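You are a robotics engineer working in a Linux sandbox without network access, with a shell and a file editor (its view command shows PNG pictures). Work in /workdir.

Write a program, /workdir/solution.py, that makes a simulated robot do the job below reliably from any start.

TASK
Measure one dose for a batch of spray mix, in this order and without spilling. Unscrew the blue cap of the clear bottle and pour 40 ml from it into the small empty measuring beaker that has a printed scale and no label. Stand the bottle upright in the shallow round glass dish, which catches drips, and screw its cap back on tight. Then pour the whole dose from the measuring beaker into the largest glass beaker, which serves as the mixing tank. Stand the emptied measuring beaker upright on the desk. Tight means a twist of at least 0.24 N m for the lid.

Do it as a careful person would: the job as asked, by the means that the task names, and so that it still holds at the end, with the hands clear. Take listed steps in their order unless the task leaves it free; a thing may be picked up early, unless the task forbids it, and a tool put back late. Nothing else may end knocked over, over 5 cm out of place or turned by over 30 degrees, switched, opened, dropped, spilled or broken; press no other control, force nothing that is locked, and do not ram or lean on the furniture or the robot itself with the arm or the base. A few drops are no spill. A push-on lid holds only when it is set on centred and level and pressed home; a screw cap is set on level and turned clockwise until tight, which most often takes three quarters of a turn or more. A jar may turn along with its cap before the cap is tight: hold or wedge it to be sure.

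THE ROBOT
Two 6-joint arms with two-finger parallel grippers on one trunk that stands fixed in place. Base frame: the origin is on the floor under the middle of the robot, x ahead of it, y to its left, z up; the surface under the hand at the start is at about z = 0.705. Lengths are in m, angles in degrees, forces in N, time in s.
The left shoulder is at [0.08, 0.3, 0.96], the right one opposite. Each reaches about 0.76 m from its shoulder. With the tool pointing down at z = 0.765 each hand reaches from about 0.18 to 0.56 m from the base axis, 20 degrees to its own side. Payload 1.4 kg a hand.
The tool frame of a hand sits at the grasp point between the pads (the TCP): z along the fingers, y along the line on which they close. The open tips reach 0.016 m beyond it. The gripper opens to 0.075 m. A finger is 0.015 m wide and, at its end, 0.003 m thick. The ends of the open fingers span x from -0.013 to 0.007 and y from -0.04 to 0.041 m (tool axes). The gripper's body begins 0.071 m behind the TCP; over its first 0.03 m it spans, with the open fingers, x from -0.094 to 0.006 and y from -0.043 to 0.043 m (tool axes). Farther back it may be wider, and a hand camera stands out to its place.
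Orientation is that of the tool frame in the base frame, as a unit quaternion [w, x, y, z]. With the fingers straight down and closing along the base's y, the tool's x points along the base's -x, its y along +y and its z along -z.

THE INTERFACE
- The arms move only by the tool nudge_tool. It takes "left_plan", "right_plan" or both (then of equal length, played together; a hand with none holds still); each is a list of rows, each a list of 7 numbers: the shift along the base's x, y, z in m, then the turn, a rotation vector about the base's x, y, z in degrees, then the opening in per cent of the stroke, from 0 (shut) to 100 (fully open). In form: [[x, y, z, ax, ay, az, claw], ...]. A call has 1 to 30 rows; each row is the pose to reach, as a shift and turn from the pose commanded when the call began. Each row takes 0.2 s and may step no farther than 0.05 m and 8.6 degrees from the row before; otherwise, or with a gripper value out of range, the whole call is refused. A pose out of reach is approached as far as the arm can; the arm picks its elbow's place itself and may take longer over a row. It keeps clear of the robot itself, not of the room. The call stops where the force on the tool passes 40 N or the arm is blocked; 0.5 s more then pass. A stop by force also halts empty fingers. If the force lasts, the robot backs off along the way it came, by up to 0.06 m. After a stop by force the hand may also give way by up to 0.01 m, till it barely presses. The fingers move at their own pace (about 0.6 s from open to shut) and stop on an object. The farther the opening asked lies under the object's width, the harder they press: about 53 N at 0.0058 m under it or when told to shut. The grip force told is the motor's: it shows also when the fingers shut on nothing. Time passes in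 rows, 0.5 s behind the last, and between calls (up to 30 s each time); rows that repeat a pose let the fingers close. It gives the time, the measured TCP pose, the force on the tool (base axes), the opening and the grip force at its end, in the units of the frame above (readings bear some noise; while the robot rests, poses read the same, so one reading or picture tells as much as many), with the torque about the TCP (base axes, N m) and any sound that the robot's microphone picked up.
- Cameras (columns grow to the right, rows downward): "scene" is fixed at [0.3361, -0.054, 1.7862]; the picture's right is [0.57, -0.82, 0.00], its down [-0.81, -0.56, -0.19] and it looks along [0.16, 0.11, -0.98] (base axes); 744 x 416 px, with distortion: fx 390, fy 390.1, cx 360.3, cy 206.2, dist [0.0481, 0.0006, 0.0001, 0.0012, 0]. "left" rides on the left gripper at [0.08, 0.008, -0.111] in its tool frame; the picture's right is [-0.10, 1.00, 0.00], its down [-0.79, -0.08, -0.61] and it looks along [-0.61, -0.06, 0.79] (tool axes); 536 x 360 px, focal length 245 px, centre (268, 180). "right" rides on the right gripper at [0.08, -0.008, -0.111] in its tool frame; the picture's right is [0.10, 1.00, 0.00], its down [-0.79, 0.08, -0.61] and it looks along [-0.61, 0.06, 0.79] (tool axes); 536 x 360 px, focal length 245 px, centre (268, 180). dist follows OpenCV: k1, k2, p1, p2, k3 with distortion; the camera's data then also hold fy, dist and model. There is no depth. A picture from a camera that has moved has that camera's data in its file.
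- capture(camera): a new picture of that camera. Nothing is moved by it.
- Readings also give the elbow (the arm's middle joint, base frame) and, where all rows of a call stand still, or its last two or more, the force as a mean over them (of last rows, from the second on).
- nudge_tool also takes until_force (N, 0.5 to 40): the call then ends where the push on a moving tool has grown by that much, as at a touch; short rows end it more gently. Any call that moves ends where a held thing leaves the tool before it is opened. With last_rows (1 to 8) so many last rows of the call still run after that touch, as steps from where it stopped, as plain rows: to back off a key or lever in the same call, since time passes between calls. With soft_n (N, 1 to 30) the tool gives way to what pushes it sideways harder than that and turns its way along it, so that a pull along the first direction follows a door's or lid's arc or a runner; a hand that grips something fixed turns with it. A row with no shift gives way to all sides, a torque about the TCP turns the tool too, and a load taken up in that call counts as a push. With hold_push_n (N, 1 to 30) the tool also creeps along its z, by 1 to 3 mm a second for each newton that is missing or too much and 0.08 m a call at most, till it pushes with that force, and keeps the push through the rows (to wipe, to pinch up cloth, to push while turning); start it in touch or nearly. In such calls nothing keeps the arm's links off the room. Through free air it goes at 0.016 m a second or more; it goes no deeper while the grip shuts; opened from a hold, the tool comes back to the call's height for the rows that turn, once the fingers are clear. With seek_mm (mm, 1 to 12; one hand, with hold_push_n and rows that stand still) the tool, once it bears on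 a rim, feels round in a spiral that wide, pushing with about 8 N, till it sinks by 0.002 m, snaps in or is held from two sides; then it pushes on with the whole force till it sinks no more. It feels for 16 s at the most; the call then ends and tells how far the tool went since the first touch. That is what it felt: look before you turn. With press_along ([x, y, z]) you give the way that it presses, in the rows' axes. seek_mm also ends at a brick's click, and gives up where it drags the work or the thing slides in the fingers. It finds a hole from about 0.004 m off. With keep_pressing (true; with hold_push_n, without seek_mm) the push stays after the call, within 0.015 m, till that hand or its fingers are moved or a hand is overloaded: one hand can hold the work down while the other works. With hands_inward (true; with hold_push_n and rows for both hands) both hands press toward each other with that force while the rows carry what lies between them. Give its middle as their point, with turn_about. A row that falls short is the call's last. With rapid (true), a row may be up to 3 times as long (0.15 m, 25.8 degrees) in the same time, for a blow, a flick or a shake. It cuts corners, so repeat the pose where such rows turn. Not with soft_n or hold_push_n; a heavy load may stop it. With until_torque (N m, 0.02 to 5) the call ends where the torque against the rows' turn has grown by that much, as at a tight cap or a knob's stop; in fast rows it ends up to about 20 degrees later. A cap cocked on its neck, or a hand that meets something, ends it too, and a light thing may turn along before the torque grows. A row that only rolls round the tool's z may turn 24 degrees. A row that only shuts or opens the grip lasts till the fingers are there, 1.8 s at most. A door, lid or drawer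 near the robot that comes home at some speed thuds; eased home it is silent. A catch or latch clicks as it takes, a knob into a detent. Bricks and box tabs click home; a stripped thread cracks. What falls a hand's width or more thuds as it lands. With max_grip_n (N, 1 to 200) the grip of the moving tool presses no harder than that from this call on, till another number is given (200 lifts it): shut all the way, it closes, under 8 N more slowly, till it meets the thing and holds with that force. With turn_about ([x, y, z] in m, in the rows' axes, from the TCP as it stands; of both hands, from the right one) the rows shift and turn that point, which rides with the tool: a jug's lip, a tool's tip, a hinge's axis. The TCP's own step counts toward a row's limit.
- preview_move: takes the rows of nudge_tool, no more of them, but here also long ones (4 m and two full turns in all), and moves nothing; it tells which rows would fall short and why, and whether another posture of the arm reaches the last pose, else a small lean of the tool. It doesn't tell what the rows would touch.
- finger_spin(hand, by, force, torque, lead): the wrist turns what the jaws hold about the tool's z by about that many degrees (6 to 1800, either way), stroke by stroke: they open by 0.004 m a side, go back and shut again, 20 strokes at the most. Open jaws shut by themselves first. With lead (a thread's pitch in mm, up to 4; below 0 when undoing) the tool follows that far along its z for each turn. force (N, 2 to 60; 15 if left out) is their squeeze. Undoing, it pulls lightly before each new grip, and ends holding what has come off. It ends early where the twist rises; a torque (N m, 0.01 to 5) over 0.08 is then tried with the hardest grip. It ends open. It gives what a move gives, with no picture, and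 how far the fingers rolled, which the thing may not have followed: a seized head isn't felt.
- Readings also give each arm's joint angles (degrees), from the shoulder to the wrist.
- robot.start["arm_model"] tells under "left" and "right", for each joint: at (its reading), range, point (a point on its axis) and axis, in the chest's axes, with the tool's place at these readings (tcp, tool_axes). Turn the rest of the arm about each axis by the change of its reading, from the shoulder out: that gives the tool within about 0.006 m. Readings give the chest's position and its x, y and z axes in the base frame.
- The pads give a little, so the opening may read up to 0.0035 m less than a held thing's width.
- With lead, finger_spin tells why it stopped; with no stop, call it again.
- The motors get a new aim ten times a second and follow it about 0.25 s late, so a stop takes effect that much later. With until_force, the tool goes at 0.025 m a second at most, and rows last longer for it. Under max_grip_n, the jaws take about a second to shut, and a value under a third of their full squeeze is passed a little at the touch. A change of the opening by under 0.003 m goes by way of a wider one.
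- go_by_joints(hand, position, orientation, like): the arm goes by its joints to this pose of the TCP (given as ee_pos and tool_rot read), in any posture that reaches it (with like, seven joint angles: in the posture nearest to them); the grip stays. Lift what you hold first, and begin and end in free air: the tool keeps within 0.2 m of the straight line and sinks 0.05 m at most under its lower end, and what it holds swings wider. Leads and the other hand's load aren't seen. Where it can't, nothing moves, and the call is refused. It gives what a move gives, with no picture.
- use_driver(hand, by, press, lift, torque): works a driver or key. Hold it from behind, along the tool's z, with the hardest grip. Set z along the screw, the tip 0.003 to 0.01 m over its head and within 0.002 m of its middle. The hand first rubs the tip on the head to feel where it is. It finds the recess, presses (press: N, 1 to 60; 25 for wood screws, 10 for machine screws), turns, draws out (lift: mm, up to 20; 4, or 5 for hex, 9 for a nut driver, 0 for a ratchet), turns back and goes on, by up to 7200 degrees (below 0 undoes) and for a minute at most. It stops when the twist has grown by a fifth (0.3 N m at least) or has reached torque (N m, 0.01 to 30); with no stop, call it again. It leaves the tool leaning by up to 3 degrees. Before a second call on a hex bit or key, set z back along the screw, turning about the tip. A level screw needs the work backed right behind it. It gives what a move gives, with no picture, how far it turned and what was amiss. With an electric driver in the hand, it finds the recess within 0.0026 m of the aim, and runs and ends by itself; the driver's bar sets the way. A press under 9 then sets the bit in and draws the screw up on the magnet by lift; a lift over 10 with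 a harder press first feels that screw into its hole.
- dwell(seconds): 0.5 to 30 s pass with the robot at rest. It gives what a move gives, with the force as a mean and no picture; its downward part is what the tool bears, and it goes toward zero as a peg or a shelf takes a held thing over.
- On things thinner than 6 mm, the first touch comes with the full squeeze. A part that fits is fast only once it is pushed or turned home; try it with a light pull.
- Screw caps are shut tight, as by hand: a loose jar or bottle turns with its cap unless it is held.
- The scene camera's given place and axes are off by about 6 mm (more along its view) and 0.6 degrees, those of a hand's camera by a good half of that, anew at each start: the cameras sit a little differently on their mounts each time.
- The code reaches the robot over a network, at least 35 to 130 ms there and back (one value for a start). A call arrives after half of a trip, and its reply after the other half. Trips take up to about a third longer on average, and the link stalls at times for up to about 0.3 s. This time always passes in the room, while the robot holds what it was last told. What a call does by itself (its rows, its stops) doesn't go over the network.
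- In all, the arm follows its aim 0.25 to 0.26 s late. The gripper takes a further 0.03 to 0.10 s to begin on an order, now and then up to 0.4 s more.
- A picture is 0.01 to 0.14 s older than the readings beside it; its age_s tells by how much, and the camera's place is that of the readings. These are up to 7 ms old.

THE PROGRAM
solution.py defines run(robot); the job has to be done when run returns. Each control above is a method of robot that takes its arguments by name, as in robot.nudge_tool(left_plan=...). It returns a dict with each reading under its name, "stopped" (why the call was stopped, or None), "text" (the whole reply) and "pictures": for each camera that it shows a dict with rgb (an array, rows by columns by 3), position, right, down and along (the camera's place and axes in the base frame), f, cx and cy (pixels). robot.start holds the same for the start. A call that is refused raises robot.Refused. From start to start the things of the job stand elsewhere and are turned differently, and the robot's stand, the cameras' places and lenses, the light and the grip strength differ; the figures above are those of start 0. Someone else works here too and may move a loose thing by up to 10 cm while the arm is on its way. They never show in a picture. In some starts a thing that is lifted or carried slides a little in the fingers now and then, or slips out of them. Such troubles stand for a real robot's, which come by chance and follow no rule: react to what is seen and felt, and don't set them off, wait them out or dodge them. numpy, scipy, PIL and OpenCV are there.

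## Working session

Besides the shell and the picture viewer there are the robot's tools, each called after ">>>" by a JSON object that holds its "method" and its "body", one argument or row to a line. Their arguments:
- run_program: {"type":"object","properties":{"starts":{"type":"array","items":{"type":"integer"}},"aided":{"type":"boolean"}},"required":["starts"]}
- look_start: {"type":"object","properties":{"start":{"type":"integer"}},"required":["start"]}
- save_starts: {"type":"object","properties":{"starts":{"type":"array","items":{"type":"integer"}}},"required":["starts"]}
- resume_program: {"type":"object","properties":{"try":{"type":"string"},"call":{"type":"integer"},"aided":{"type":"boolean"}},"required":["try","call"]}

Start 0 reads:
time: 0.0
left_ee_pos: [0.3993, 0.299, 0.8851]
left_tool_rot: [0.005, 0.005, 1.0, 0.001]
left_ft_force: [-0.5, 0.4, -0.8]
left_torque: [0.01, -0.01, 0.01]
left_opening: 0.0751
left_gripper_force: 0.1
left_joint angles: [0.3, 26.8, 0.0, 93.1, 59.6, 90.1, -0.3]
left_elbow: [0.1993, 0.2991, 1.1999]
right_ee_pos: [0.3982, -0.3008, 0.8843]
right_tool_rot: [0.002, -0.003, 1.0, -0.003]
right_ft_force: [-0.2, 0.2, -0.4]
right_torque: [-0.01, 0.02, -0.05]
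right_opening: 0.0751
right_gripper_force: 0.0
right_joint angles: [0.1, 26.8, 0.0, 93.2, 59.7, 90.3, -0.3]
right_elbow: [0.2, -0.3016, 1.1978]
chest position: [-0.0001, 0.0001, 0.9598]
chest axes: [[1.0, 0.0, 0.0], [0.0, 1.0, 0.0], [0.0, 0.0, 1.0]]
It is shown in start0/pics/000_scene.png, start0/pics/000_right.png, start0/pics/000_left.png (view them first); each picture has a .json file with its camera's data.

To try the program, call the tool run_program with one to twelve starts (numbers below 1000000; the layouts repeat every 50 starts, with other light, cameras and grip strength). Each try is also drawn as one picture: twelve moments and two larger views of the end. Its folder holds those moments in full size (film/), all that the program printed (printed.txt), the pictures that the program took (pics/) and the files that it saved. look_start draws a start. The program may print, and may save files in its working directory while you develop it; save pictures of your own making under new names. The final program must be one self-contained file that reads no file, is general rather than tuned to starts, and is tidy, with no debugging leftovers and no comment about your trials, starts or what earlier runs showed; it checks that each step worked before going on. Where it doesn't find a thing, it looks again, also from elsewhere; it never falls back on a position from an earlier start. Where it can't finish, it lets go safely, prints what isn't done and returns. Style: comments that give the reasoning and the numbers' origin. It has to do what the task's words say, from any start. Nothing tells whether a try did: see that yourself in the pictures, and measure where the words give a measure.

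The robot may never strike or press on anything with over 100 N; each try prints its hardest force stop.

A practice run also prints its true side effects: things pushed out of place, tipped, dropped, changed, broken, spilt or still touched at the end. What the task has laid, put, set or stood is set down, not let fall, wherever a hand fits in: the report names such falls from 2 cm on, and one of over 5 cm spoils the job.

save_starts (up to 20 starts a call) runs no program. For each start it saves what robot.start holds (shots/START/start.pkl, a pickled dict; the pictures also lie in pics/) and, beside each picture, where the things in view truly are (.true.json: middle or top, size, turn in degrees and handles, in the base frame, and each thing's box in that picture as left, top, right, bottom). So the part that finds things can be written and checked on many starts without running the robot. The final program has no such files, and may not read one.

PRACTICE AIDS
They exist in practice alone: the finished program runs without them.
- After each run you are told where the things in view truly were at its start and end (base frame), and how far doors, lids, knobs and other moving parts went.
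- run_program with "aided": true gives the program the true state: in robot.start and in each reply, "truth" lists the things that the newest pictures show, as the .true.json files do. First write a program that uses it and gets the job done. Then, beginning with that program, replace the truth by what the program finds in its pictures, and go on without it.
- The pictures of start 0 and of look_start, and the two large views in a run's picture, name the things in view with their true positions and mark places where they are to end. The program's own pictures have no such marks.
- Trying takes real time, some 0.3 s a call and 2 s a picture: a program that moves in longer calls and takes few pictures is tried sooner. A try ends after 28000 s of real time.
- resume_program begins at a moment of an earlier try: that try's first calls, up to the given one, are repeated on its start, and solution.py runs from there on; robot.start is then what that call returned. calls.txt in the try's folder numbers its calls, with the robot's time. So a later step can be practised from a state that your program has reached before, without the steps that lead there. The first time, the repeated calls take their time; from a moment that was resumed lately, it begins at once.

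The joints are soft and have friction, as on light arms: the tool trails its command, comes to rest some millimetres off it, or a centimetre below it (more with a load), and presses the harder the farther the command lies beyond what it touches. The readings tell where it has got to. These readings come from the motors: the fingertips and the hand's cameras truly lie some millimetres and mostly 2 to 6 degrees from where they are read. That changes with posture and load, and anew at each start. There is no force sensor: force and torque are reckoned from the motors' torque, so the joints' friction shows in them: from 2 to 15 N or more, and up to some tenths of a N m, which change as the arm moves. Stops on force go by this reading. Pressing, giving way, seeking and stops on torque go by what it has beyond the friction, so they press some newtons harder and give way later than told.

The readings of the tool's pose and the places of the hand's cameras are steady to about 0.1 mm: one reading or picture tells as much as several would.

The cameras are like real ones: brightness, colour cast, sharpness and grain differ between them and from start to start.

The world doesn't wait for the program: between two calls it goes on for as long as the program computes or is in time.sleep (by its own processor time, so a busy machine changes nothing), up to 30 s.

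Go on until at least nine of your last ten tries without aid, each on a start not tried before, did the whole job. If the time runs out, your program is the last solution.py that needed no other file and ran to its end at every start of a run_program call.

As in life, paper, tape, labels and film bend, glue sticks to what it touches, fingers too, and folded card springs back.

```bash
cd /workdir; ls -laR . | head -50; cat start0/pics/*.json; nproc; free -g; python3 -V; pip list 2>/dev/null
```

```text
.:
total 16
drwxr-xr-x  4 agent agent 4096 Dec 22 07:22 .
drwxr-xr-x 22 root  root  4096 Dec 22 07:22 ..
drwxr-xr-x  2 agent agent 4096 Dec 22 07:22 pics
drwxr-xr-x  3 agent agent 4096 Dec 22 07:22 start0

./pics:
total 8
drwxr-xr-x 2 agent agent 4096 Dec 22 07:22 .
drwxr-xr-x 4 agent agent 4096 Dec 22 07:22 ..

./start0:
total 12
drwxr-xr-x 3 agent agent 4096 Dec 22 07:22 .
drwxr-xr-x 4 agent agent 4096 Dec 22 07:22 ..
drwxr-xr-x 2 agent agent 4096 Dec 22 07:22 pics

./start0/pics:
total 948
drwxr-xr-x 2 agent agent   4096 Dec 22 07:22 .
drwxr-xr-x 3 agent agent   4096 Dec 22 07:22 ..
-rw-r--r-- 1 agent agent    198 Jan  1  1970 000_left.json
-rw-r--r-- 1 agent agent 246953 Jan  1  1970 000_left.png
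-rw-r--r-- 1 agent agent    198 Jan  1  1970 000_right.json
-rw-r--r-- 1 agent agent 252943 Jan  1  1970 000_right.png
-rw-r--r-- 1 agent agent    274 Jan  1  1970 000_scene.json
-rw-r--r-- 1 agent agent 445128 Jan  1  1970 000_scene.png
{"position": [0.3179, 0.3081, 0.9955], "right": [0.1095, 0.994, 0.0019], "down": [0.7813, -0.0872, 0.6181], "along": [0.6146, -0.0662, -0.7861], "f": 244.7, "cx": 268.0, "cy": 180.0, "age_s": 0.036}{"position": [0.3161, -0.3085, 0.9951], "right": [-0.1034, 0.9947, -0.0073], "down": [0.7844, 0.086, 0.6143], "along": [0.6117, 0.0578, -0.789], "f": 244.7, "cx": 268.0, "cy": 180.0, "age_s": 0.025}{"position": [0.3361, -0.054, 1.7862], "right": [0.5676, -0.8233, 0.0], "down": [-0.8085, -0.5574, -0.1888], "along": [0.1555, 0.1072, -0.982], "f": 390.0, "cx": 360.3, "cy": 206.2, "fy": 390.1, "dist": [0.0481, 0.0006, 0.0001, 0.0012, 0], "model": "radial", "age_s": 0.063}2
               total        used        free      shared  buff/cache   available
Mem:               3           0           3           0           0           3
Swap:              0           0           0
Python 3.13.15
```

View /workdir/start0/pics/000_scene.png

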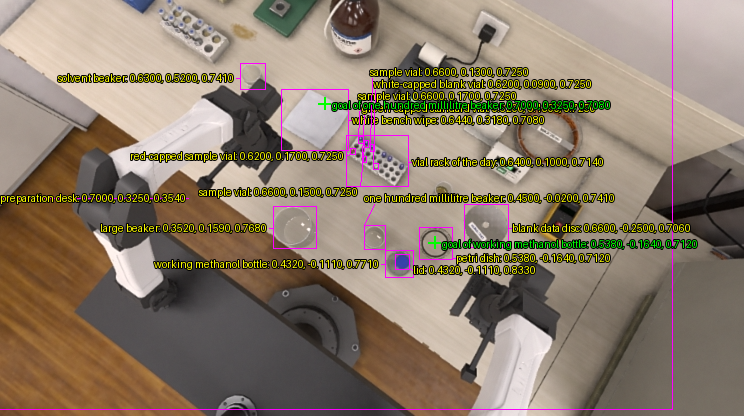

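View /workdir/start0/pics/000_left.png

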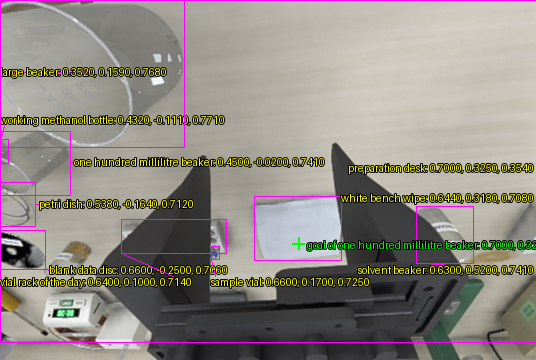

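View /workdir/start0/pics/000_right.png

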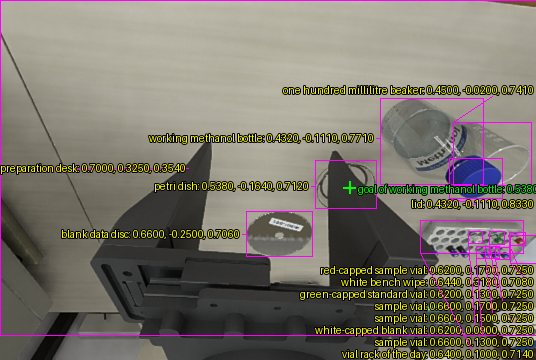

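>>> {"method": "save_starts", "body": {
  "starts": [0,1,2,3,4,5,6,7,8,9,10,11,12,13,14,15,16,17,18,19]
}}

```text
shots/0: start.pkl, pics/000_scene.true.json, pics/000_right.true.json, pics/000_left.true.json
shots/1: start.pkl, pics/000_scene.true.json, pics/000_right.true.json, pics/000_left.true.json
shots/2: start.pkl, pics/000_scene.true.json, pics/000_right.true.json, pics/000_left.true.json
shots/3: start.pkl, pics/000_scene.true.json, pics/000_right.true.json, pics/000_left.true.json
shots/4: start.pkl, pics/000_scene.true.json, pics/000_right.true.json, pics/000_left.true.json
shots/5: start.pkl, pics/000_scene.true.json, pics/000_right.true.json, pics/000_left.true.json
shots/6: start.pkl, pics/000_scene.true.json, pics/000_right.true.json, pics/000_left.true.json
shots/7: start.pkl, pics/000_scene.true.json, pics/000_right.true.json, pics/000_left.true.json
shots/8: start.pkl, pics/000_scene.true.json, pics/000_right.true.json, pics/000_left.true.json
shots/9: start.pkl, pics/000_scene.true.json, pics/000_right.true.json, pics/000_left.true.json
shots/10: start.pkl, pics/000_scene.true.json, pics/000_right.true.json, pics/000_left.true.json
shots/11: start.pkl, pics/000_scene.true.json, pics/000_right.true.json, pics/000_left.true.json
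shots/12: start.pkl, pics/000_scene.true.json, pics/000_right.true.json, pics/000_left.true.json
shots/13: start.pkl, pics/000_scene.true.json, pics/000_right.true.json, pics/000_left.true.json
shots/14: start.pkl, pics/000_scene.true.json, pics/000_right.true.json, pics/000_left.true.json
shots/15: start.pkl, pics/000_scene.true.json, pics/000_right.true.json, pics/000_left.true.json
shots/16: start.pkl, pics/000_scene.true.json, pics/000_right.true.json, pics/000_left.true.json
shots/17: start.pkl, pics/000_scene.true.json, pics/000_right.true.json, pics/000_left.true.json
shots/18: start.pkl, pics/000_scene.true.json, pics/000_right.true.json, pics/000_left.true.json
shots/19: start.pkl, pics/000_scene.true.json, pics/000_right.true.json, pics/000_left.true.json
```

```bash
cd /workdir; python3 -c "
import numpy, scipy, cv2, PIL
print(numpy.__version__, scipy.__version__, cv2.__version__, PIL.__version__)
"; python3 -c "import matplotlib; print(matplotlib.__version__)"; python3 -c "import torch"; python3 -c "import sklearn"; python3 -c "import mujoco"; which gcc g++ cc
```

```text
2.3.5 1.16.1 4.12.0 12.3.0
Traceback (most recent call last):
  File "<string>", line 1, in <module>
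    import matplotlib; print(matplotlib.__version__)
    ^^^^^^^^^^^^^^^^^
ModuleNotFoundError: No module named 'matplotlib'
Traceback (most recent call last):
  File "<string>", line 1, in <module>
    import torch
ModuleNotFoundError: No module named 'torch'
Traceback (most recent call last):
  File "<string>", line 1, in <module>
    import sklearn
ModuleNotFoundError: No module named 'sklearn'
which: no gcc in (/usr/local/sbin:/usr/local/bin:/usr/sbin:/usr/bin:/sbin:/bin)
which: no g++ in (/usr/local/sbin:/usr/local/bin:/usr/sbin:/usr/bin:/sbin:/bin)
which: no cc in (/usr/local/sbin:/usr/local/bin:/usr/sbin:/usr/bin:/sbin:/bin)
```

```bash
cd /workdir; ls -la shots/0 shots/0/pics; cat shots/0/pics/000_scene.true.json; python3 -c "
import pickle
d=pickle.load(open('shots/0/start.pkl','rb'))
for k,v in d.items():
    if k=='pictures':
        for c,p in v.items(): print(c,{kk:(vv if kk!='rgb' else vv.shape) for kk,vv in p.items()})
    else: print(k,':',v)
"
```

```text
shots/0:
total 2056
drwxr-xr-x  3 agent agent    4096 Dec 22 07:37 .
drwxr-xr-x 22 agent agent    4096 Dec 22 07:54 ..
drwxr-xr-x  2 agent agent    4096 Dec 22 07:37 pics
-rw-r--r--  1 agent agent 2091033 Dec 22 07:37 start.pkl

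shots/0/pics:
total 904
drwxr-xr-x 2 agent agent   4096 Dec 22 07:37 .
drwxr-xr-x 3 agent agent   4096 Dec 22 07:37 ..
-rw-r--r-- 1 agent agent    198 Jan  1  1970 000_left.json
-rw-r--r-- 1 agent agent 232551 Jan  1  1970 000_left.png
-rw-r--r-- 1 agent agent   2815 Jan  1  1970 000_left.true.json
-rw-r--r-- 1 agent agent    198 Jan  1  1970 000_right.json
-rw-r--r-- 1 agent agent 231493 Jan  1  1970 000_right.png
-rw-r--r-- 1 agent agent   2947 Jan  1  1970 000_right.true.json
-rw-r--r-- 1 agent agent    274 Jan  1  1970 000_scene.json
-rw-r--r-- 1 agent agent 424612 Jan  1  1970 000_scene.png
-rw-r--r-- 1 agent agent   3006 Jan  1  1970 000_scene.true.json
{"time_s": 0.0, "things": [{"name": "working methanol bottle", "centre": [0.432, -0.111, 0.771], "size": [0.066, 0.066, 0.133], "yaw": 156.0, "tilt": 0, "foot_top_z": [0.705, 0.838], "box": [385, 250, 413, 277]}, {"name": "one hundred millilitre beaker", "centre": [0.45, -0.02, 0.741], "size": [0.056, 0.053, 0.072], "yaw": -90.0, "tilt": 0, "foot_top_z": [0.705, 0.777], "box": [364, 225, 385, 249]}, {"name": "petri dish", "centre": [0.538, -0.164, 0.712], "size": [0.088, 0.088, 0.014], "yaw": 2.0, "tilt": 0, "foot_top_z": [0.705, 0.719], "box": [419, 227, 452, 259]}, {"name": "large beaker", "centre": [0.352, 0.159, 0.768], "size": [0.094, 0.09, 0.125], "yaw": 11.0, "tilt": 0, "foot_top_z": [0.705, 0.83], "box": [273, 206, 316, 248]}, {"name": "preparation desk", "centre": [0.7, 0.325, 0.354], "size": [1.789, 0.8, 0.701], "yaw": -90.0, "tilt": 0, "foot_top_z": [0.004, 0.705], "box": [-6, -13, 672, 409]}, {"name": "lid", "centre": [0.432, -0.111, 0.833], "size": [0.034, 0.034, 0.016], "yaw": 156.0, "tilt": 0, "foot_top_z": [0.825, 0.841], "box": [395, 254, 409, 269]}, {"name": "red-capped sample vial", "centre": [0.62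, 0.17, 0.725], "size": [0.011, 0.012, 0.032], "yaw": -110.0, "tilt": 0, "foot_top_z": [0.709, 0.741], "box": [350, 148, 355, 154]}, {"name": "white bench wipe", "centre": [0.644, 0.318, 0.708], "corners": [[0.714, 0.25, 0.708], [0.707, 0.388, 0.71], [0.57, 0.386, 0.708], [0.576, 0.249, 0.71]], "top_z": 0.71, "own_corners": [[0.57, 0.386, 0.708], [0.576, 0.249, 0.71], [0.714, 0.25, 0.708], [0.707, 0.388, 0.71]], "lies_open": 1.0, "box": [281, 89, 348, 150]}, {"name": "blank data disc", "centre": [0.66, -0.25, 0.706], "size": [0.12, 0.12, 0.002], "yaw": -107.0, "tilt": 0, "foot_top_z": [0.705, 0.707], "box": [464, 204, 508, 247]}, {"name": "green-capped standard vial", "centre": [0.62, 0.13, 0.725], "size": [0.011, 0.012, 0.032], "yaw": -101.0, "tilt": 0, "foot_top_z": [0.709, 0.741], "box": [362, 156, 366, 162]}, {"name": "sample vial", "centre": [0.66, 0.17, 0.725], "size": [0.011, 0.012, 0.032], "yaw": -72.0, "tilt": 0, "foot_top_z": [0.709, 0.741], "box": [358, 136, 363, 143]}, {"name": "sample vial", "centre": [0.66, 0.15, 0.725], "size": [0.011, 0.012, 0.032], "yaw": -85.0, "tilt": 0, "foot_top_z": [0.709, 0.741], "box": [364, 140, 368, 147]}, {"name": "white-capped blank vial", "centre": [0.62, 0.09, 0.725], "size": [0.011, 0.012, 0.032], "yaw": -74.0, "tilt": 0, "foot_top_z": [0.709, 0.741], "box": [373, 163, 378, 169]}, {"name": "sample vial", "centre": [0.66, 0.13, 0.725], "size": [0.011, 0.012, 0.032], "yaw": -98.0, "tilt": 0, "foot_top_z": [0.709, 0.741], "box": [370, 144, 374, 151]}, {"name": "solvent beaker", "centre": [0.63, 0.52, 0.741], "size": [0.056, 0.053, 0.072], "yaw": -90.0, "tilt": 0, "foot_top_z": [0.705, 0.777], "box": [240, 63, 265, 89]}, {"name": "vial rack of the day", "centre": [0.64, 0.1, 0.714], "size": [0.166, 0.066, 0.018], "yaw": -90.0,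 "tilt": 0, "foot_top_z": [0.705, 0.723], "box": [346, 135, 408, 186]}]}stopped : None
text : time: 0.0
left_ee_pos: [0.3993, 0.299, 0.8851]
left_tool_rot: [0.005, 0.005, 1.0, 0.001]
left_ft_force: [-0.5, 0.4, -0.8]
left_torque: [0.01, -0.01, 0.01]
left_opening: 0.0751
left_gripper_force: 0.1
left_joint angles: [0.3, 26.8, 0.0, 93.1, 59.6, 90.1, -0.3]
left_elbow: [0.1993, 0.2991, 1.1999]
right_ee_pos: [0.3982, -0.3008, 0.8843]
right_tool_rot: [0.002, -0.003, 1.0, -0.003]
right_ft_force: [-0.2, 0.2, -0.4]
right_torque: [-0.01, 0.02, -0.05]
right_opening: 0.0751
right_gripper_force: 0.0
right_joint angles: [0.1, 26.8, 0.0, 93.2, 59.7, 90.3, -0.3]
right_elbow: [0.2, -0.3016, 1.1978]
chest position: [-0.0001, 0.0001, 0.9598]
chest axes: [[1.0, 0.0, 0.0], [0.0, 1.0, 0.0], [0.0, 0.0, 1.0]]
time : 0.0
left_ee_pos : [0.3993, 0.299, 0.8851]
left_tool_rot : [0.005, 0.005, 1.0, 0.001]
left_ft_force : [-0.5, 0.4, -0.8]
left_torque : [0.01, -0.01, 0.01]
left_opening : 0.0751
left_gripper_force : 0.1
left_joint angles : [0.3, 26.8, 0.0, 93.1, 59.6, 90.1, -0.3]
left_elbow : [0.1993, 0.2991, 1.1999]
right_ee_pos : [0.3982, -0.3008, 0.8843]
right_tool_rot : [0.002, -0.003, 1.0, -0.003]
right_ft_force : [-0.2, 0.2, -0.4]
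right_torque : [-0.01, 0.02, -0.05]
right_opening : 0.0751
right_gripper_force : 0.0
right_joint angles : [0.1, 26.8, 0.0, 93.2, 59.7, 90.3, -0.3]
right_elbow : [0.2, -0.3016, 1.1978]
chest position : [-0.0001, 0.0001, 0.9598]
chest axes : [[1.0, 0.0, 0.0], [0.0, 1.0, 0.0], [0.0, 0.0, 1.0]]
scene {'position': array([ 0.3361, -0.054 ,  1.7862]), 'right': array([ 0.5676, -0.8233,  0.    ]), 'down': array([-0.8085, -0.5574, -0.1888]), 'along': array([ 0.1555,  0.1072, -0.982 ]), 'f': 390.0, 'cx': 360.3, 'cy': 206.2, 'fy': 390.1, 'dist': array([0.0481, 0.0006, 0.0001, 0.0012, 0.    ]), 'model': 'radial', 'age_s': 0.063, 'rgb': (416, 744, 3)}
right {'position': array([ 0.3161, -0.3085,  0.9951]), 'right': array([-0.1034,  0.9947, -0.0073]), 'down': array([0.7844, 0.086 , 0.6143]), 'along': array([ 0.6117,  0.0578, -0.789 ]), 'f': 244.7, 'cx': 268.0, 'cy': 180.0, 'age_s': 0.025, 'rgb': (360, 536, 3)}
left {'position': array([0.3179, 0.3081, 0.9955]), 'right': array([0.1095, 0.994 , 0.0019]), 'down': array([ 0.7813, -0.0872,  0.6181]), 'along': array([ 0.6146, -0.0662, -0.7861]), 'f': 244.7, 'cx': 268.0, 'cy': 180.0, 'age_s': 0.036, 'rgb': (360, 536, 3)}
arm_model : {'left': {'at': [0.27, 26.77, 0.0, 93.14, 59.62, 90.11, -0.32], 'range': [[-148.0, 173.0], [-88.0, 118.0], [0.0, 0.0], [2.0, 175.0], [-88.0, 88.0], [2.0, 178.0], [-118.0, 118.0]], 'point': [[0.06, 0.3, -0.0409], [0.08, 0.2999, 0.0], [0.08, 0.2999, 0.0], [0.1989, 0.2993, 0.2357], [0.4412, 0.2982, 0.1656], [0.4813, 0.298, 0.0919], [0.4421, 0.2983, 0.0563]], 'axis': [[0.0, 0.0, -1.0], [0.0047, 1.0, 0.0], [0.0, 0.0, 0.0], [0.0047, 1.0, 0.0], [0.0047, 1.0, 0.0], [1.0, -0.0047, 0.0083], [-0.0083, -0.0019, 1.0]], 'slides': [False, False, False, False, False, False, False], 'tcp': [0.3992, 0.299, -0.0751], 'tool_axes': [[-0.9999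, 0.0103, -0.0082], [0.0103, 0.9999, 0.002], [0.0083, 0.0019, -1.0]]}, 'right': {'at': [0.11, 26.8, 0.0, 93.24, 59.7, 90.35, -0.32], 'range': [[-148.0, 173.0], [-88.0, 118.0], [0.0, 0.0], [2.0, 175.0], [-88.0, 88.0], [2.0, 178.0], [-118.0, 118.0]], 'point': [[0.06, -0.3, -0.0409], [0.08, -0.2999, 0.0], [0.08, -0.2999, 0.0], [0.199, -0.2997, 0.2356], [0.4412, -0.2993, 0.1649], [0.481, -0.2992, 0.0911], [0.4416, -0.2995, 0.0556]], 'axis': [[0.0, 0.0, 1.0], [-0.0019, 1.0, 0.0], [0.0, 0.0, 0.0], [-0.0019, 1.0, 0.0], [-0.0019, 1.0, 0.0], [-1.0, -0.0019, -0.0045], [0.0045, -0.0061, -1.0]], 'slides': [False, False, False, False, False, False, False], 'tcp': [0.3982, -0.3006, -0.0755], 'tool_axes': [[-1.0, -0.0075, -0.0044], [-0.0075, 1.0, -0.0061], [0.0045, -0.0061, -1.0]]}}
```

```bash
cd /workdir; cat > tab.py <<'E'
import json,glob,pickle,sys
import numpy as np
for s in sorted(int(p.split('/')[1]) for p in glob.glob('shots/*')):
    T={}
    for c in ['scene','left','right']:
        for t in json.load(open(f'shots/{s}/pics/000_{c}.true.json'))['things']:
            T[t['name']]=t
    d=pickle.load(open(f'shots/{s}/start.pkl','rb'))
    print(s, d['left_ee_pos'], d['right_ee_pos'], d['chest position'], d['pictures']['scene']['position'], d['pictures']['scene']['f'])
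    for n in ['working methanol bottle','lid','one hundred millilitre beaker','petri dish','large beaker','solvent beaker','preparation desk','blank data disc','vial rack of the day','white bench wipe']:
        if n in T: print('    ',n[:16].ljust(16),T[n]['centre'],T[n].get('size'),T[n].get('yaw'),T[n].get('foot_top_z'))
    print('     other', [n for n in T if n not in ['working methanol bottle','lid','one hundred millilitre beaker','petri dish','large beaker','solvent beaker','preparation desk','blank data disc','vial rack of the day','white bench wipe'] and 'vial' not in n])
E
python3 tab.py
python3 - <<'E'
import cv2,numpy as np
for k in range(0,20,6):
    ims=[cv2.imread(f'/workdir/shots/{s}/pics/000_scene.png') for s in range(k,min(k+6,20))]
    while len(ims)<6: ims.append(ims[0]*0)
    cv2.imwrite(f'/workdir/pics/m{k}.png',np.vstack([np.hstack(ims[i:i+2]) for i in (0,2,4)]))
E
```

```text
0 [0.3993, 0.299, 0.8851] [0.3982, -0.3008, 0.8843] [-0.0001, 0.0001, 0.9598] [ 0.3361 -0.054   1.7862] 390.0
     working methanol [0.432, -0.111, 0.771] [0.066, 0.066, 0.133] 156.0 [0.705, 0.838]
     lid              [0.432, -0.111, 0.833] [0.034, 0.034, 0.016] 156.0 [0.825, 0.841]
     one hundred mill [0.45, -0.02, 0.741] [0.056, 0.053, 0.072] -90.0 [0.705, 0.777]
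     petri dish       [0.538, -0.164, 0.712] [0.088, 0.088, 0.014] 2.0 [0.705, 0.719]
     large beaker     [0.352, 0.159, 0.768] [0.094, 0.09, 0.125] 11.0 [0.705, 0.83]
     solvent beaker   [0.63, 0.52, 0.741] [0.056, 0.053, 0.072] -90.0 [0.705, 0.777]
     preparation desk [0.7, 0.325, 0.354] [1.789, 0.8, 0.701] -90.0 [0.004, 0.705]
     blank data disc  [0.66, -0.25, 0.706] [0.12, 0.12, 0.002] -107.0 [0.705, 0.707]
     vial rack of the [0.64, 0.1, 0.714] [0.166, 0.066, 0.018] -90.0 [0.705, 0.723]
     white bench wipe [0.644, 0.318, 0.708] None None None
     other []
1 [0.3973, 0.3006, 0.8851] [0.3946, -0.3029, 0.8848] [-0.0001, 0.0, 0.9599] [0.2519 0.0207 1.7899] 533.2
     working methanol [0.365, -0.266, 0.771] [0.066, 0.066, 0.133] 162.0 [0.705, 0.838]
     lid              [0.365, -0.266, 0.833] [0.034, 0.034, 0.016] 162.0 [0.825, 0.841]
     one hundred mill [0.4, -0.07, 0.741] [0.056, 0.053, 0.072] -90.0 [0.705, 0.777]
     petri dish       [0.47, -0.347, 0.712] [0.088, 0.088, 0.014] -99.0 [0.705, 0.719]
     large beaker     [0.434, 0.245, 0.768] [0.094, 0.09, 0.125] 167.0 [0.705, 0.83]
     solvent beaker   [0.58, 0.47, 0.741] [0.056, 0.053, 0.072] -90.0 [0.705, 0.777]
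     preparation desk [0.65, 0.275, 0.354] [1.789, 0.8, 0.701] -90.0 [0.004, 0.705]
     blank data disc  [0.61, -0.3, 0.706] [0.12, 0.12, 0.002] -107.0 [0.705, 0.707]
     white bench wipe [0.594, 0.268, 0.708] None None None
     other ['extract beaker']
2 [0.3975, 0.2997, 0.8856] [0.3976, -0.3023, 0.8847] [-0.0, -0.0001, 0.96] [ 0.1579 -0.1037  1.7497] 379.4
     working methanol [0.377, -0.258, 0.771] [0.066, 0.066, 0.133] 0.0 [0.705, 0.838]
     lid              [0.377, -0.258, 0.833] [0.034, 0.034, 0.016] 0.0 [0.825, 0.841]
     one hundred mill [0.45, -0.02, 0.741] [0.056, 0.053, 0.072] -90.0 [0.705, 0.777]
     petri dish       [0.518, -0.196, 0.712] [0.088, 0.088, 0.014] -40.0 [0.705, 0.719]
     large beaker     [0.373, 0.081, 0.768] [0.094, 0.09, 0.125] 91.0 [0.705, 0.83]
     solvent beaker   [0.63, 0.52, 0.741] [0.056, 0.053, 0.072] -90.0 [0.705, 0.777]
     preparation desk [0.7, 0.325, 0.354] [1.789, 0.8, 0.701] -90.0 [0.004, 0.705]
     blank data disc  [0.66, -0.25, 0.706] [0.12, 0.12, 0.002] -107.0 [0.705, 0.707]
     vial rack of the [0.64, 0.1, 0.714] [0.166, 0.066, 0.018] -90.0 [0.705, 0.723]
     white bench wipe [0.644, 0.318, 0.708] None None None
     other []
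3 [0.394, 0.3028, 0.8893] [0.3976, -0.3026, 0.8845] [0.0001, -0.0002, 0.96] [0.7124 0.06   1.7981] 377.2
     working methanol [0.353, -0.15, 0.771] [0.066, 0.066, 0.133] 88.0 [0.705, 0.838]
     lid              [0.353, -0.15, 0.833] [0.034, 0.034, 0.016] 88.0 [0.825, 0.841]
     one hundred mill [0.45, -0.02, 0.741] [0.056, 0.053, 0.072] -90.0 [0.705, 0.777]
     petri dish       [0.519, -0.36, 0.712] [0.088, 0.088, 0.014] -140.0 [0.705, 0.719]
     large beaker     [0.411, 0.226, 0.768] [0.094, 0.09, 0.125] 62.0 [0.705, 0.83]
     solvent beaker   [0.63, 0.52, 0.741] [0.056, 0.053, 0.072] -90.0 [0.705, 0.777]
     preparation desk [0.7, 0.325, 0.354] [1.789, 0.8, 0.701] -90.0 [0.004, 0.705]
     blank data disc  [0.66, -0.25, 0.706] [0.12, 0.12, 0.002] -107.0 [0.705, 0.707]
     vial rack of the [0.64, 0.1, 0.714] [0.166, 0.066, 0.018] -90.0 [0.705, 0.723]
     white bench wipe [0.644, 0.318, 0.708] None None None
     other []
4 [0.3977, 0.2987, 0.8851] [0.3979, -0.2996, 0.8843] [0.0001, 0.0, 0.9601] [0.3269 0.1816 1.769 ] 557.1
     working methanol [0.501, -0.131, 0.771] [0.066, 0.066, 0.133] -157.0 [0.705, 0.838]
     lid              [0.501, -0.131, 0.833] [0.034, 0.034, 0.016] -157.0 [0.825, 0.841]
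     one hundred mill [0.45, -0.02, 0.741] [0.056, 0.053, 0.072] -90.0 [0.705, 0.777]
     petri dish       [0.523, -0.27, 0.712] [0.088, 0.088, 0.014] 101.0 [0.705, 0.719]
     large beaker     [0.45, 0.195, 0.768] [0.094, 0.09, 0.125] 158.0 [0.705, 0.83]
     solvent beaker   [0.63, 0.52, 0.741] [0.056, 0.053, 0.072] -90.0 [0.705, 0.777]
     preparation desk [0.7, 0.325, 0.354] [1.789, 0.8, 0.701] -90.0 [0.004, 0.705]
     blank data disc  [0.66, -0.25, 0.706] [0.12, 0.12, 0.002] -107.0 [0.705, 0.707]
     vial rack of the [0.64, 0.1, 0.714] [0.166, 0.066, 0.018] -90.0 [0.705, 0.723]
     white bench wipe [0.644, 0.318, 0.708] None None None
     other []
5 [0.3978, 0.2986, 0.8863] [0.3978, -0.3001, 0.8845] [0.0, 0.0, 0.9601] [ 0.2512 -0.0635  1.7626] 485.1
     working methanol [0.532, -0.117, 0.771] [0.066, 0.066, 0.133] 47.0 [0.705, 0.838]
     lid              [0.532, -0.117, 0.833] [0.034, 0.034, 0.016] 47.0 [0.825, 0.841]
     one hundred mill [0.5, -0.02, 0.741] [0.056, 0.053, 0.072] -90.0 [0.705, 0.777]
     petri dish       [0.574, -0.282, 0.712] [0.088, 0.088, 0.014] -174.0 [0.705, 0.719]
     large beaker     [0.529, 0.263, 0.768] [0.094, 0.09, 0.125] -75.0 [0.705, 0.83]
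     solvent beaker   [0.68, 0.52, 0.741] [0.056, 0.053, 0.072] -90.0 [0.705, 0.777]
     preparation desk [0.75, 0.325, 0.354] [1.789, 0.8, 0.701] -90.0 [0.004, 0.705]
     blank data disc  [0.71, -0.25, 0.706] [0.12, 0.12, 0.002] -107.0 [0.705, 0.707]
     vial rack of the [0.69, 0.1, 0.714] [0.166, 0.066, 0.018] -90.0 [0.705, 0.723]
     white bench wipe [0.694, 0.318, 0.708] None None None
     other []
6 [0.3982, 0.2992, 0.8845] [0.3944, -0.3019, 0.8843] [-0.0, -0.0001, 0.96] [0.4633 0.1604 2.1881] 454.8
     working methanol [0.331, -0.131, 0.771] [0.066, 0.066, 0.133] 158.0 [0.705, 0.838]
     lid              [0.331, -0.131, 0.833] [0.034, 0.034, 0.016] 158.0 [0.825, 0.841]
     one hundred mill [0.45, -0.02, 0.741] [0.056, 0.053, 0.072] -90.0 [0.705, 0.777]
     petri dish       [0.491, -0.339, 0.712] [0.088, 0.088, 0.014] -107.0 [0.705, 0.719]
     large beaker     [0.368, 0.189, 0.768] [0.094, 0.09, 0.125] 97.0 [0.705, 0.83]
     solvent beaker   [0.63, 0.52, 0.741] [0.056, 0.053, 0.072] -90.0 [0.705, 0.777]
     preparation desk [0.7, 0.325, 0.354] [1.789, 0.8, 0.701] -90.0 [0.004, 0.705]
     blank data disc  [0.66, -0.25, 0.706] [0.12, 0.12, 0.002] -107.0 [0.705, 0.707]
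     vial rack of the [0.64, 0.1, 0.714] [0.166, 0.066, 0.018] -90.0 [0.705, 0.723]
     white bench wipe [0.644, 0.318, 0.708] None None None
     other ['extract beaker']
7 [0.3973, 0.3009, 0.8853] [0.3975, -0.3, 0.8846] [-0.0001, -0.0, 0.9599] [0.2066 0.1383 1.797 ] 557.1
     working methanol [0.38, -0.157, 0.771] [0.066, 0.066, 0.133] -118.0 [0.705, 0.838]
     lid              [0.38, -0.157, 0.833] [0.034, 0.034, 0.016] -118.0 [0.825, 0.841]
     one hundred mill [0.45, -0.02, 0.741] [0.056, 0.053, 0.072] -90.0 [0.705, 0.777]
     petri dish       [0.423, -0.32, 0.712] [0.088, 0.088, 0.014] -28.0 [0.705, 0.719]
     large beaker     [0.512, 0.293, 0.768] [0.094, 0.09, 0.125] -79.0 [0.705, 0.83]
     solvent beaker   [0.63, 0.52, 0.741] [0.056, 0.053, 0.072] -90.0 [0.705, 0.777]
     preparation desk [0.7, 0.325, 0.354] [1.789, 0.8, 0.701] -90.0 [0.004, 0.705]
     blank data disc  [0.66, -0.25, 0.706] [0.12, 0.12, 0.002] -107.0 [0.705, 0.707]
     vial rack of the [0.64, 0.1, 0.714] [0.166, 0.066, 0.018] -90.0 [0.705, 0.723]
     white bench wipe [0.644, 0.318, 0.708] None None None
     other []
8 [0.3959, 0.2974, 0.8859] [0.3977, -0.2999, 0.8846] [-0.0001, 0.0, 0.96] [0.278  0.1337 1.8492] 557.1
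     working methanol [0.297, -0.239, 0.771] [0.066, 0.066, 0.133] 56.0 [0.705, 0.838]
     lid              [0.297, -0.239, 0.833] [0.034, 0.034, 0.016] 56.0 [0.825, 0.841]
     one hundred mill [0.4, 0.03, 0.741] [0.056, 0.053, 0.072] -90.0 [0.705, 0.777]
     petri dish       [0.452, -0.323, 0.712] [0.088, 0.088, 0.014] -136.0 [0.705, 0.719]
     large beaker     [0.353, 0.24, 0.768] [0.094, 0.09, 0.125] -98.0 [0.705, 0.83]
     preparation desk [0.65, 0.375, 0.354] [1.789, 0.8, 0.701] -90.0 [0.004, 0.705]
     blank data disc  [0.61, -0.2, 0.706] [0.12, 0.12, 0.002] -107.0 [0.705, 0.707]
     vial rack of the [0.59, 0.15, 0.714] [0.166, 0.066, 0.018] -90.0 [0.705, 0.723]
     white bench wipe [0.594, 0.368, 0.708] None None None
     other []
9 [0.3968, 0.3029, 0.8858] [0.397, -0.3027, 0.8846] [0.0001, -0.0, 0.9601] [ 0.2001 -0.0813  1.7297] 386.5
     working methanol [0.446, -0.286, 0.771] [0.066, 0.066, 0.133] -3.0 [0.705, 0.838]
     lid              [0.446, -0.286, 0.833] [0.034, 0.034, 0.016] -3.0 [0.825, 0.841]
     one hundred mill [0.5, -0.07, 0.741] [0.056, 0.053, 0.072] -90.0 [0.705, 0.777]
     petri dish       [0.62, -0.172, 0.712] [0.088, 0.088, 0.014] -101.0 [0.705, 0.719]
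     large beaker     [0.414, 0.041, 0.768] [0.094, 0.09, 0.125] 176.0 [0.705, 0.83]
     solvent beaker   [0.68, 0.47, 0.741] [0.056, 0.053, 0.072] -90.0 [0.705, 0.777]
     preparation desk [0.75, 0.275, 0.354] [1.789, 0.8, 0.701] -90.0 [0.004, 0.705]
     blank data disc  [0.71, -0.3, 0.706] [0.12, 0.12, 0.002] -107.0 [0.705, 0.707]
     white bench wipe [0.694, 0.268, 0.708] None None None
     other ['extract beaker']
10 [0.3981, 0.3029, 0.8855] [0.3967, -0.3026, 0.8847] [-0.0001, 0.0, 0.9601] [0.2459 0.0674 1.7883] 557.1
     working methanol [0.38, -0.26, 0.771] [0.066, 0.066, 0.133] -109.0 [0.705, 0.838]
     lid              [0.38, -0.26, 0.833] [0.034, 0.034, 0.016] -109.0 [0.825, 0.841]
     one hundred mill [0.45, -0.02, 0.741] [0.056, 0.053, 0.072] -90.0 [0.705, 0.777]
     petri dish       [0.573, -0.115, 0.712] [0.088, 0.088, 0.014] -92.0 [0.705, 0.719]
     large beaker     [0.372, 0.196, 0.768] [0.094, 0.09, 0.125] -63.0 [0.705, 0.83]
     solvent beaker   [0.63, 0.52, 0.741] [0.056, 0.053, 0.072] -90.0 [0.705, 0.777]
     preparation desk [0.7, 0.325, 0.354] [1.789, 0.8, 0.701] -90.0 [0.004, 0.705]
     blank data disc  [0.66, -0.25, 0.706] [0.12, 0.12, 0.002] -107.0 [0.705, 0.707]
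     vial rack of the [0.64, 0.1, 0.714] [0.166, 0.066, 0.018] -90.0 [0.705, 0.723]
     white bench wipe [0.644, 0.318, 0.708] None None None
     other []
11 [0.3939, 0.3013, 0.8891] [0.3977, -0.3027, 0.8848] [0.0, 0.0001, 0.9601] [ 0.5756 -0.0328  1.7806] 538.3
     working methanol [0.387, -0.255, 0.771] [0.066, 0.066, 0.133] 115.0 [0.705, 0.838]
     lid              [0.387, -0.255, 0.833] [0.034, 0.034, 0.016] 115.0 [0.825, 0.841]
     one hundred mill [0.45, -0.07, 0.741] [0.056, 0.053, 0.072] -90.0 [0.705, 0.777]
     petri dish       [0.507, -0.299, 0.712] [0.088, 0.088, 0.014] -158.0 [0.705, 0.719]
     large beaker     [0.429, 0.184, 0.768] [0.094, 0.09, 0.125] 166.0 [0.705, 0.83]
     solvent beaker   [0.63, 0.47, 0.741] [0.056, 0.053, 0.072] -90.0 [0.705, 0.777]
     preparation desk [0.7, 0.275, 0.354] [1.789, 0.8, 0.701] -90.0 [0.004, 0.705]
     blank data disc  [0.66, -0.3, 0.706] [0.12, 0.12, 0.002] -107.0 [0.705, 0.707]
     white bench wipe [0.644, 0.268, 0.708] None None None
     other ['extract beaker']
12 [0.3991, 0.3001, 0.8852] [0.398, -0.3033, 0.8848] [-0.0, -0.0001, 0.9598] [0.1835 0.0977 1.7896] 557.1
     working methanol [0.417, -0.351, 0.771] [0.066, 0.066, 0.133] 50.0 [0.705, 0.838]
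     lid              [0.417, -0.351, 0.833] [0.034, 0.034, 0.016] 50.0 [0.825, 0.841]
     one hundred mill [0.5, -0.02, 0.741] [0.056, 0.053, 0.072] -90.0 [0.705, 0.777]
     petri dish       [0.551, -0.127, 0.712] [0.088, 0.088, 0.014] 17.0 [0.705, 0.719]
     large beaker     [0.515, 0.265, 0.768] [0.094, 0.09, 0.125] -86.0 [0.705, 0.83]
     solvent beaker   [0.68, 0.52, 0.741] [0.056, 0.053, 0.072] -90.0 [0.705, 0.777]
     preparation desk [0.75, 0.325, 0.354] [1.789, 0.8, 0.701] -90.0 [0.004, 0.705]
     blank data disc  [0.71, -0.25, 0.706] [0.12, 0.12, 0.002] -107.0 [0.705, 0.707]
     vial rack of the [0.69, 0.1, 0.714] [0.166, 0.066, 0.018] -90.0 [0.705, 0.723]
     white bench wipe [0.694, 0.318, 0.708] None None None
     other []
13 [0.3984, 0.3018, 0.8861] [0.3988, -0.3, 0.8849] [-0.0, -0.0002, 0.9599] [0.5209 0.318  1.7608] 344.9
     working methanol [0.372, -0.325, 0.771] [0.066, 0.066, 0.133] 42.0 [0.705, 0.838]
     lid              [0.372, -0.325, 0.833] [0.034, 0.034, 0.016] 42.0 [0.825, 0.841]
     one hundred mill [0.45, -0.02, 0.741] [0.056, 0.053, 0.072] -90.0 [0.705, 0.777]
     petri dish       [0.515, -0.172, 0.712] [0.088, 0.088, 0.014] 63.0 [0.705, 0.719]
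     large beaker     [0.435, 0.221, 0.768] [0.094, 0.09, 0.125] -66.0 [0.705, 0.83]
     solvent beaker   [0.63, 0.52, 0.741] [0.056, 0.053, 0.072] -90.0 [0.705, 0.777]
     preparation desk [0.7, 0.325, 0.354] [1.789, 0.8, 0.701] -90.0 [0.004, 0.705]
     blank data disc  [0.66, -0.25, 0.706] [0.12, 0.12, 0.002] -107.0 [0.705, 0.707]
     vial rack of the [0.64, 0.1, 0.714] [0.166, 0.066, 0.018] -90.0 [0.705, 0.723]
     white bench wipe [0.644, 0.318, 0.708] None None None
     other []
14 [0.3986, 0.3001, 0.8857] [0.3979, -0.3023, 0.8846] [-0.0001, 0.0002, 0.96] [0.3227 0.0261 1.7837] 557.1
     working methanol [0.362, -0.327, 0.771] [0.066, 0.066, 0.133] 51.0 [0.705, 0.838]
     lid              [0.362, -0.327, 0.833] [0.034, 0.034, 0.016] 51.0 [0.825, 0.841]
     one hundred mill [0.4, -0.07, 0.741] [0.056, 0.053, 0.072] -90.0 [0.705, 0.777]
     petri dish       [0.382, -0.191, 0.712] [0.088, 0.088, 0.014] -149.0 [0.705, 0.719]
     large beaker     [0.325, 0.169, 0.768] [0.094, 0.09, 0.125] -83.0 [0.705, 0.83]
     solvent beaker   [0.58, 0.47, 0.741] [0.056, 0.053, 0.072] -90.0 [0.705, 0.777]
     preparation desk [0.65, 0.275, 0.354] [1.789, 0.8, 0.701] -90.0 [0.004, 0.705]
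     blank data disc  [0.61, -0.3, 0.706] [0.12, 0.12, 0.002] -107.0 [0.705, 0.707]
     white bench wipe [0.594, 0.268, 0.708] None None None
     other ['extract beaker']
15 [0.3977, 0.2997, 0.8853] [0.2662, -0.5846, 0.887] [-0.0001, -0.0002, 0.96] [ 0.1011 -0.2747  1.7852] 470.1
     working methanol [0.485, -0.369, 0.771] [0.066, 0.066, 0.133] 87.0 [0.705, 0.838]
     lid              [0.485, -0.369, 0.833] [0.034, 0.034, 0.016] 87.0 [0.825, 0.841]
     one hundred mill [0.45, -0.07, 0.741] [0.056, 0.053, 0.072] -90.0 [0.705, 0.777]
     petri dish       [0.519, -0.224, 0.712] [0.088, 0.088, 0.014] -18.0 [0.705, 0.719]
     large beaker     [0.435, 0.23, 0.768] [0.094, 0.09, 0.125] 83.0 [0.705, 0.83]
     solvent beaker   [0.63, 0.47, 0.741] [0.056, 0.053, 0.072] -90.0 [0.705, 0.777]
     preparation desk [0.7, 0.275, 0.354] [1.789, 0.8, 0.701] -90.0 [0.004, 0.705]
     vial rack of the [0.64, 0.05, 0.714] [0.166, 0.066, 0.018] -90.0 [0.705, 0.723]
     white bench wipe [0.644, 0.268, 0.708] None None None
     other ['white chromatograph oven door']
16 [0.3984, 0.3024, 0.8854] [0.3984, -0.3003, 0.8842] [0.0, 0.0001, 0.9601] [0.3984 0.1552 1.8295] 557.1
     working methanol [0.409, -0.057, 0.771] [0.066, 0.066, 0.133] 111.0 [0.705, 0.838]
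     lid              [0.409, -0.057, 0.833] [0.034, 0.034, 0.016] 111.0 [0.825, 0.841]
     one hundred mill [0.5, 0.03, 0.741] [0.056, 0.053, 0.072] -90.0 [0.705, 0.777]
     petri dish       [0.526, -0.236, 0.712] [0.088, 0.088, 0.014] 106.0 [0.705, 0.719]
     large beaker     [0.561, 0.191, 0.768] [0.094, 0.09, 0.125] 9.0 [0.705, 0.83]
     preparation desk [0.75, 0.375, 0.354] [1.789, 0.8, 0.701] -90.0 [0.004, 0.705]
     blank data disc  [0.71, -0.2, 0.706] [0.12, 0.12, 0.002] -107.0 [0.705, 0.707]
     vial rack of the [0.69, 0.15, 0.714] [0.166, 0.066, 0.018] -90.0 [0.705, 0.723]
     white bench wipe [0.694, 0.368, 0.708] None None None
     other []
17 [0.3991, 0.3008, 0.885] [0.3993, -0.2997, 0.8847] [0.0, 0.0, 0.96] [0.5279 0.3897 1.7607] 390.4
     working methanol [0.338, -0.065, 0.771] [0.066, 0.066, 0.133] 126.0 [0.705, 0.838]
     lid              [0.338, -0.065, 0.833] [0.034, 0.034, 0.016] 126.0 [0.825, 0.841]
     one hundred mill [0.45, 0.03, 0.741] [0.056, 0.053, 0.072] -90.0 [0.705, 0.777]
     petri dish       [0.507, -0.08, 0.712] [0.088, 0.088, 0.014] -164.0 [0.705, 0.719]
     large beaker     [0.494, 0.334, 0.768] [0.094, 0.09, 0.125] -29.0 [0.705, 0.83]
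     preparation desk [0.7, 0.375, 0.354] [1.789, 0.8, 0.701] -90.0 [0.004, 0.705]
     blank data disc  [0.66, -0.2, 0.706] [0.12, 0.12, 0.002] -107.0 [0.705, 0.707]
     vial rack of the [0.64, 0.15, 0.714] [0.166, 0.066, 0.018] -90.0 [0.705, 0.723]
     white bench wipe [0.644, 0.368, 0.708] None None None
     other []
18 [0.3978, 0.3023, 0.8858] [0.3985, -0.3029, 0.8848] [-0.0, -0.0001, 0.96] [ 0.5821 -0.2329  1.8148] 331.1
     working methanol [0.41, -0.231, 0.771] [0.066, 0.066, 0.133] -151.0 [0.705, 0.838]
     lid              [0.41, -0.231, 0.833] [0.034, 0.034, 0.016] -151.0 [0.825, 0.841]
     one hundred mill [0.45, -0.07, 0.741] [0.056, 0.053, 0.072] -90.0 [0.705, 0.777]
     petri dish       [0.511, -0.421, 0.712] [0.088, 0.088, 0.014] 41.0 [0.705, 0.719]
     large beaker     [0.368, 0.174, 0.768] [0.094, 0.09, 0.125] -142.0 [0.705, 0.83]
     solvent beaker   [0.63, 0.47, 0.741] [0.056, 0.053, 0.072] -90.0 [0.705, 0.777]
     preparation desk [0.7, 0.275, 0.354] [1.789, 0.8, 0.701] -90.0 [0.004, 0.705]
     blank data disc  [0.66, -0.3, 0.706] [0.12, 0.12, 0.002] -107.0 [0.705, 0.707]
     white bench wipe [0.644, 0.268, 0.708] None None None
     other ['extract beaker']
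19 [0.3939, 0.3015, 0.891] [0.3945, -0.2993, 0.8845] [-0.0, -0.0001, 0.9601] [0.7585 0.0334 1.7656] 479.3
     working methanol [0.517, -0.186, 0.771] [0.066, 0.066, 0.133] 105.0 [0.705, 0.838]
     lid              [0.517, -0.186, 0.833] [0.034, 0.034, 0.016] 105.0 [0.825, 0.841]
     one hundred mill [0.45, -0.02, 0.741] [0.056, 0.053, 0.072] -90.0 [0.705, 0.777]
     petri dish       [0.538, -0.36, 0.712] [0.088, 0.088, 0.014] 91.0 [0.705, 0.719]
     large beaker     [0.475, 0.288, 0.768] [0.094, 0.09, 0.125] 53.0 [0.705, 0.83]
     solvent beaker   [0.63, 0.52, 0.741] [0.056, 0.053, 0.072] -90.0 [0.705, 0.777]
     preparation desk [0.7, 0.325, 0.354] [1.789, 0.8, 0.701] -90.0 [0.004, 0.705]
     blank data disc  [0.66, -0.25, 0.706] [0.12, 0.12, 0.002] -107.0 [0.705, 0.707]
     vial rack of the [0.64, 0.1, 0.714] [0.166, 0.066, 0.018] -90.0 [0.705, 0.723]
     white bench wipe [0.644, 0.318, 0.708] None None None
     other []
```

View /workdir/pics/m0.png

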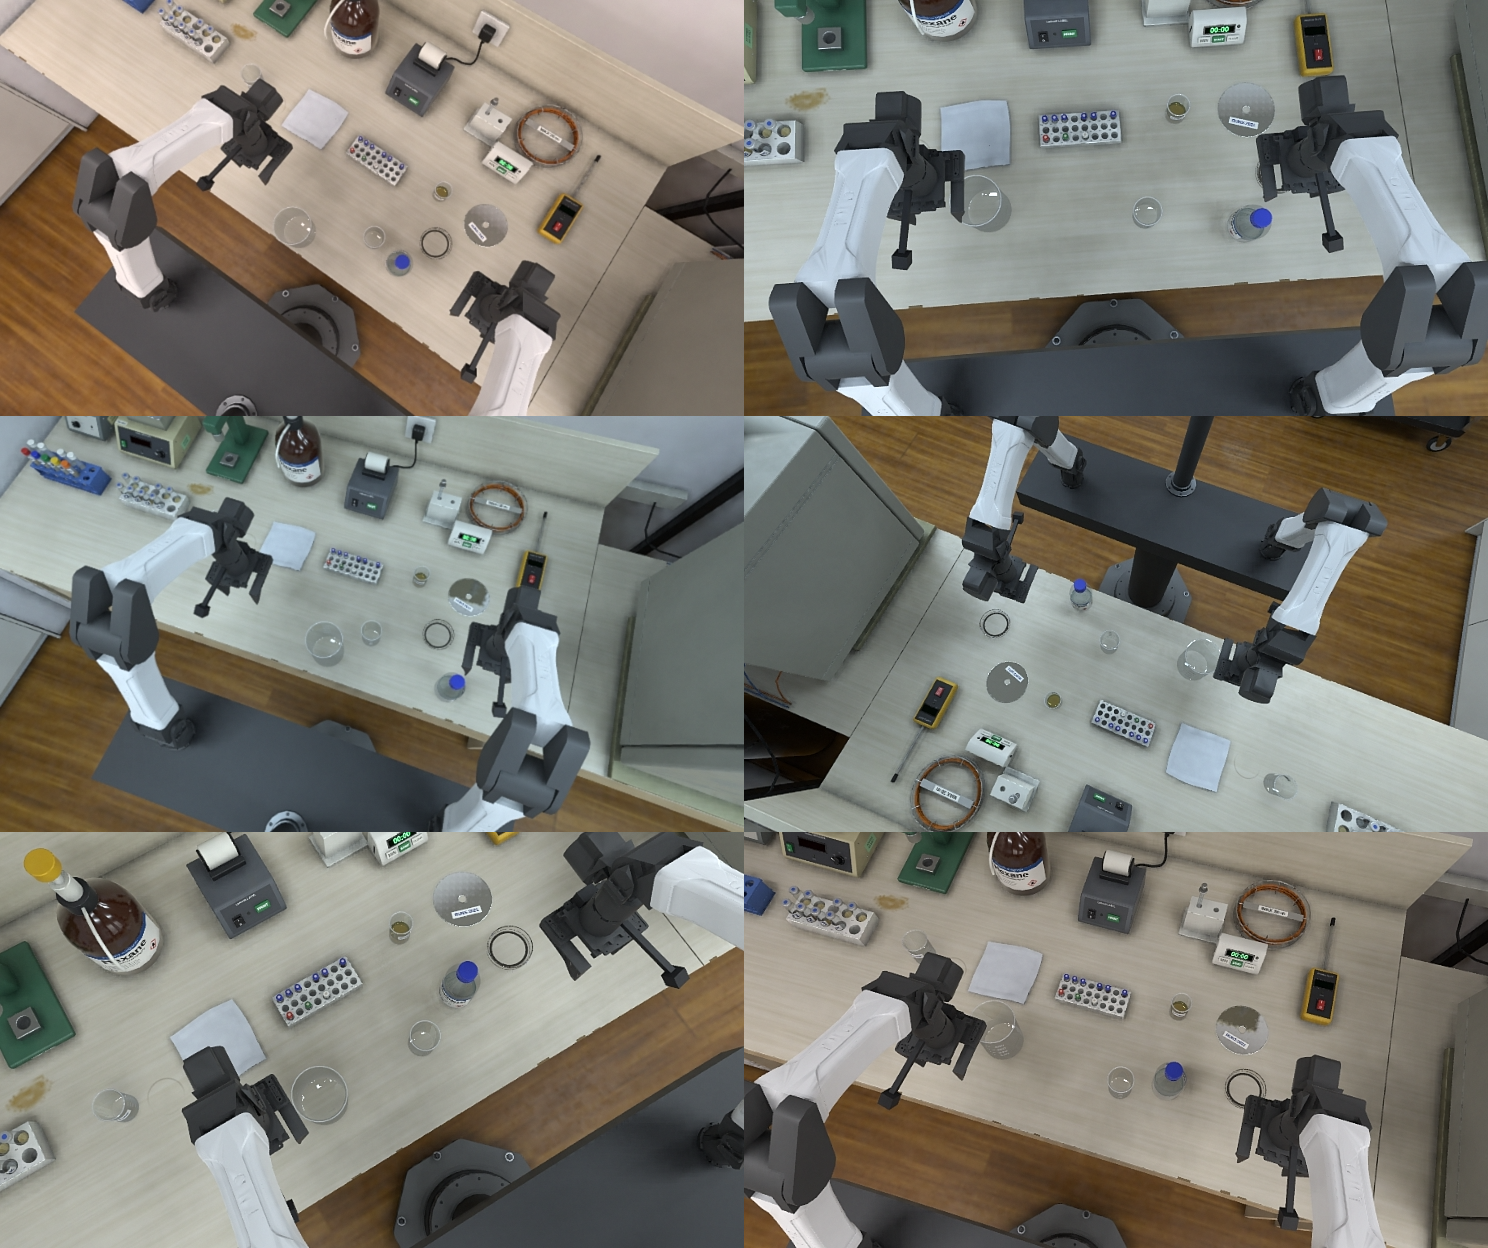

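```bash
cd /workdir; python3 - <<'E'
import cv2,numpy as np
ims=[cv2.imread(f'/workdir/shots/{s}/pics/000_right.png') for s in (0,1,2,3,4,9)]
cv2.imwrite('/workdir/pics/r.png',np.vstack([np.hstack(ims[i:i+3]) for i in (0,3)]))
ims=[cv2.imread(f'/workdir/shots/{s}/pics/000_left.png') for s in (0,1,2,3,4,9)]
cv2.imwrite('/workdir/pics/l.png',np.vstack([np.hstack(ims[i:i+3]) for i in (0,3)]))
im=cv2.imread('shots/4/pics/000_scene.png')[60:320,260:560]
cv2.imwrite('pics/z.png',cv2.resize(im,None,fx=4,fy=4,interpolation=cv2.INTER_CUBIC))
E
```

```text
(no output)
```

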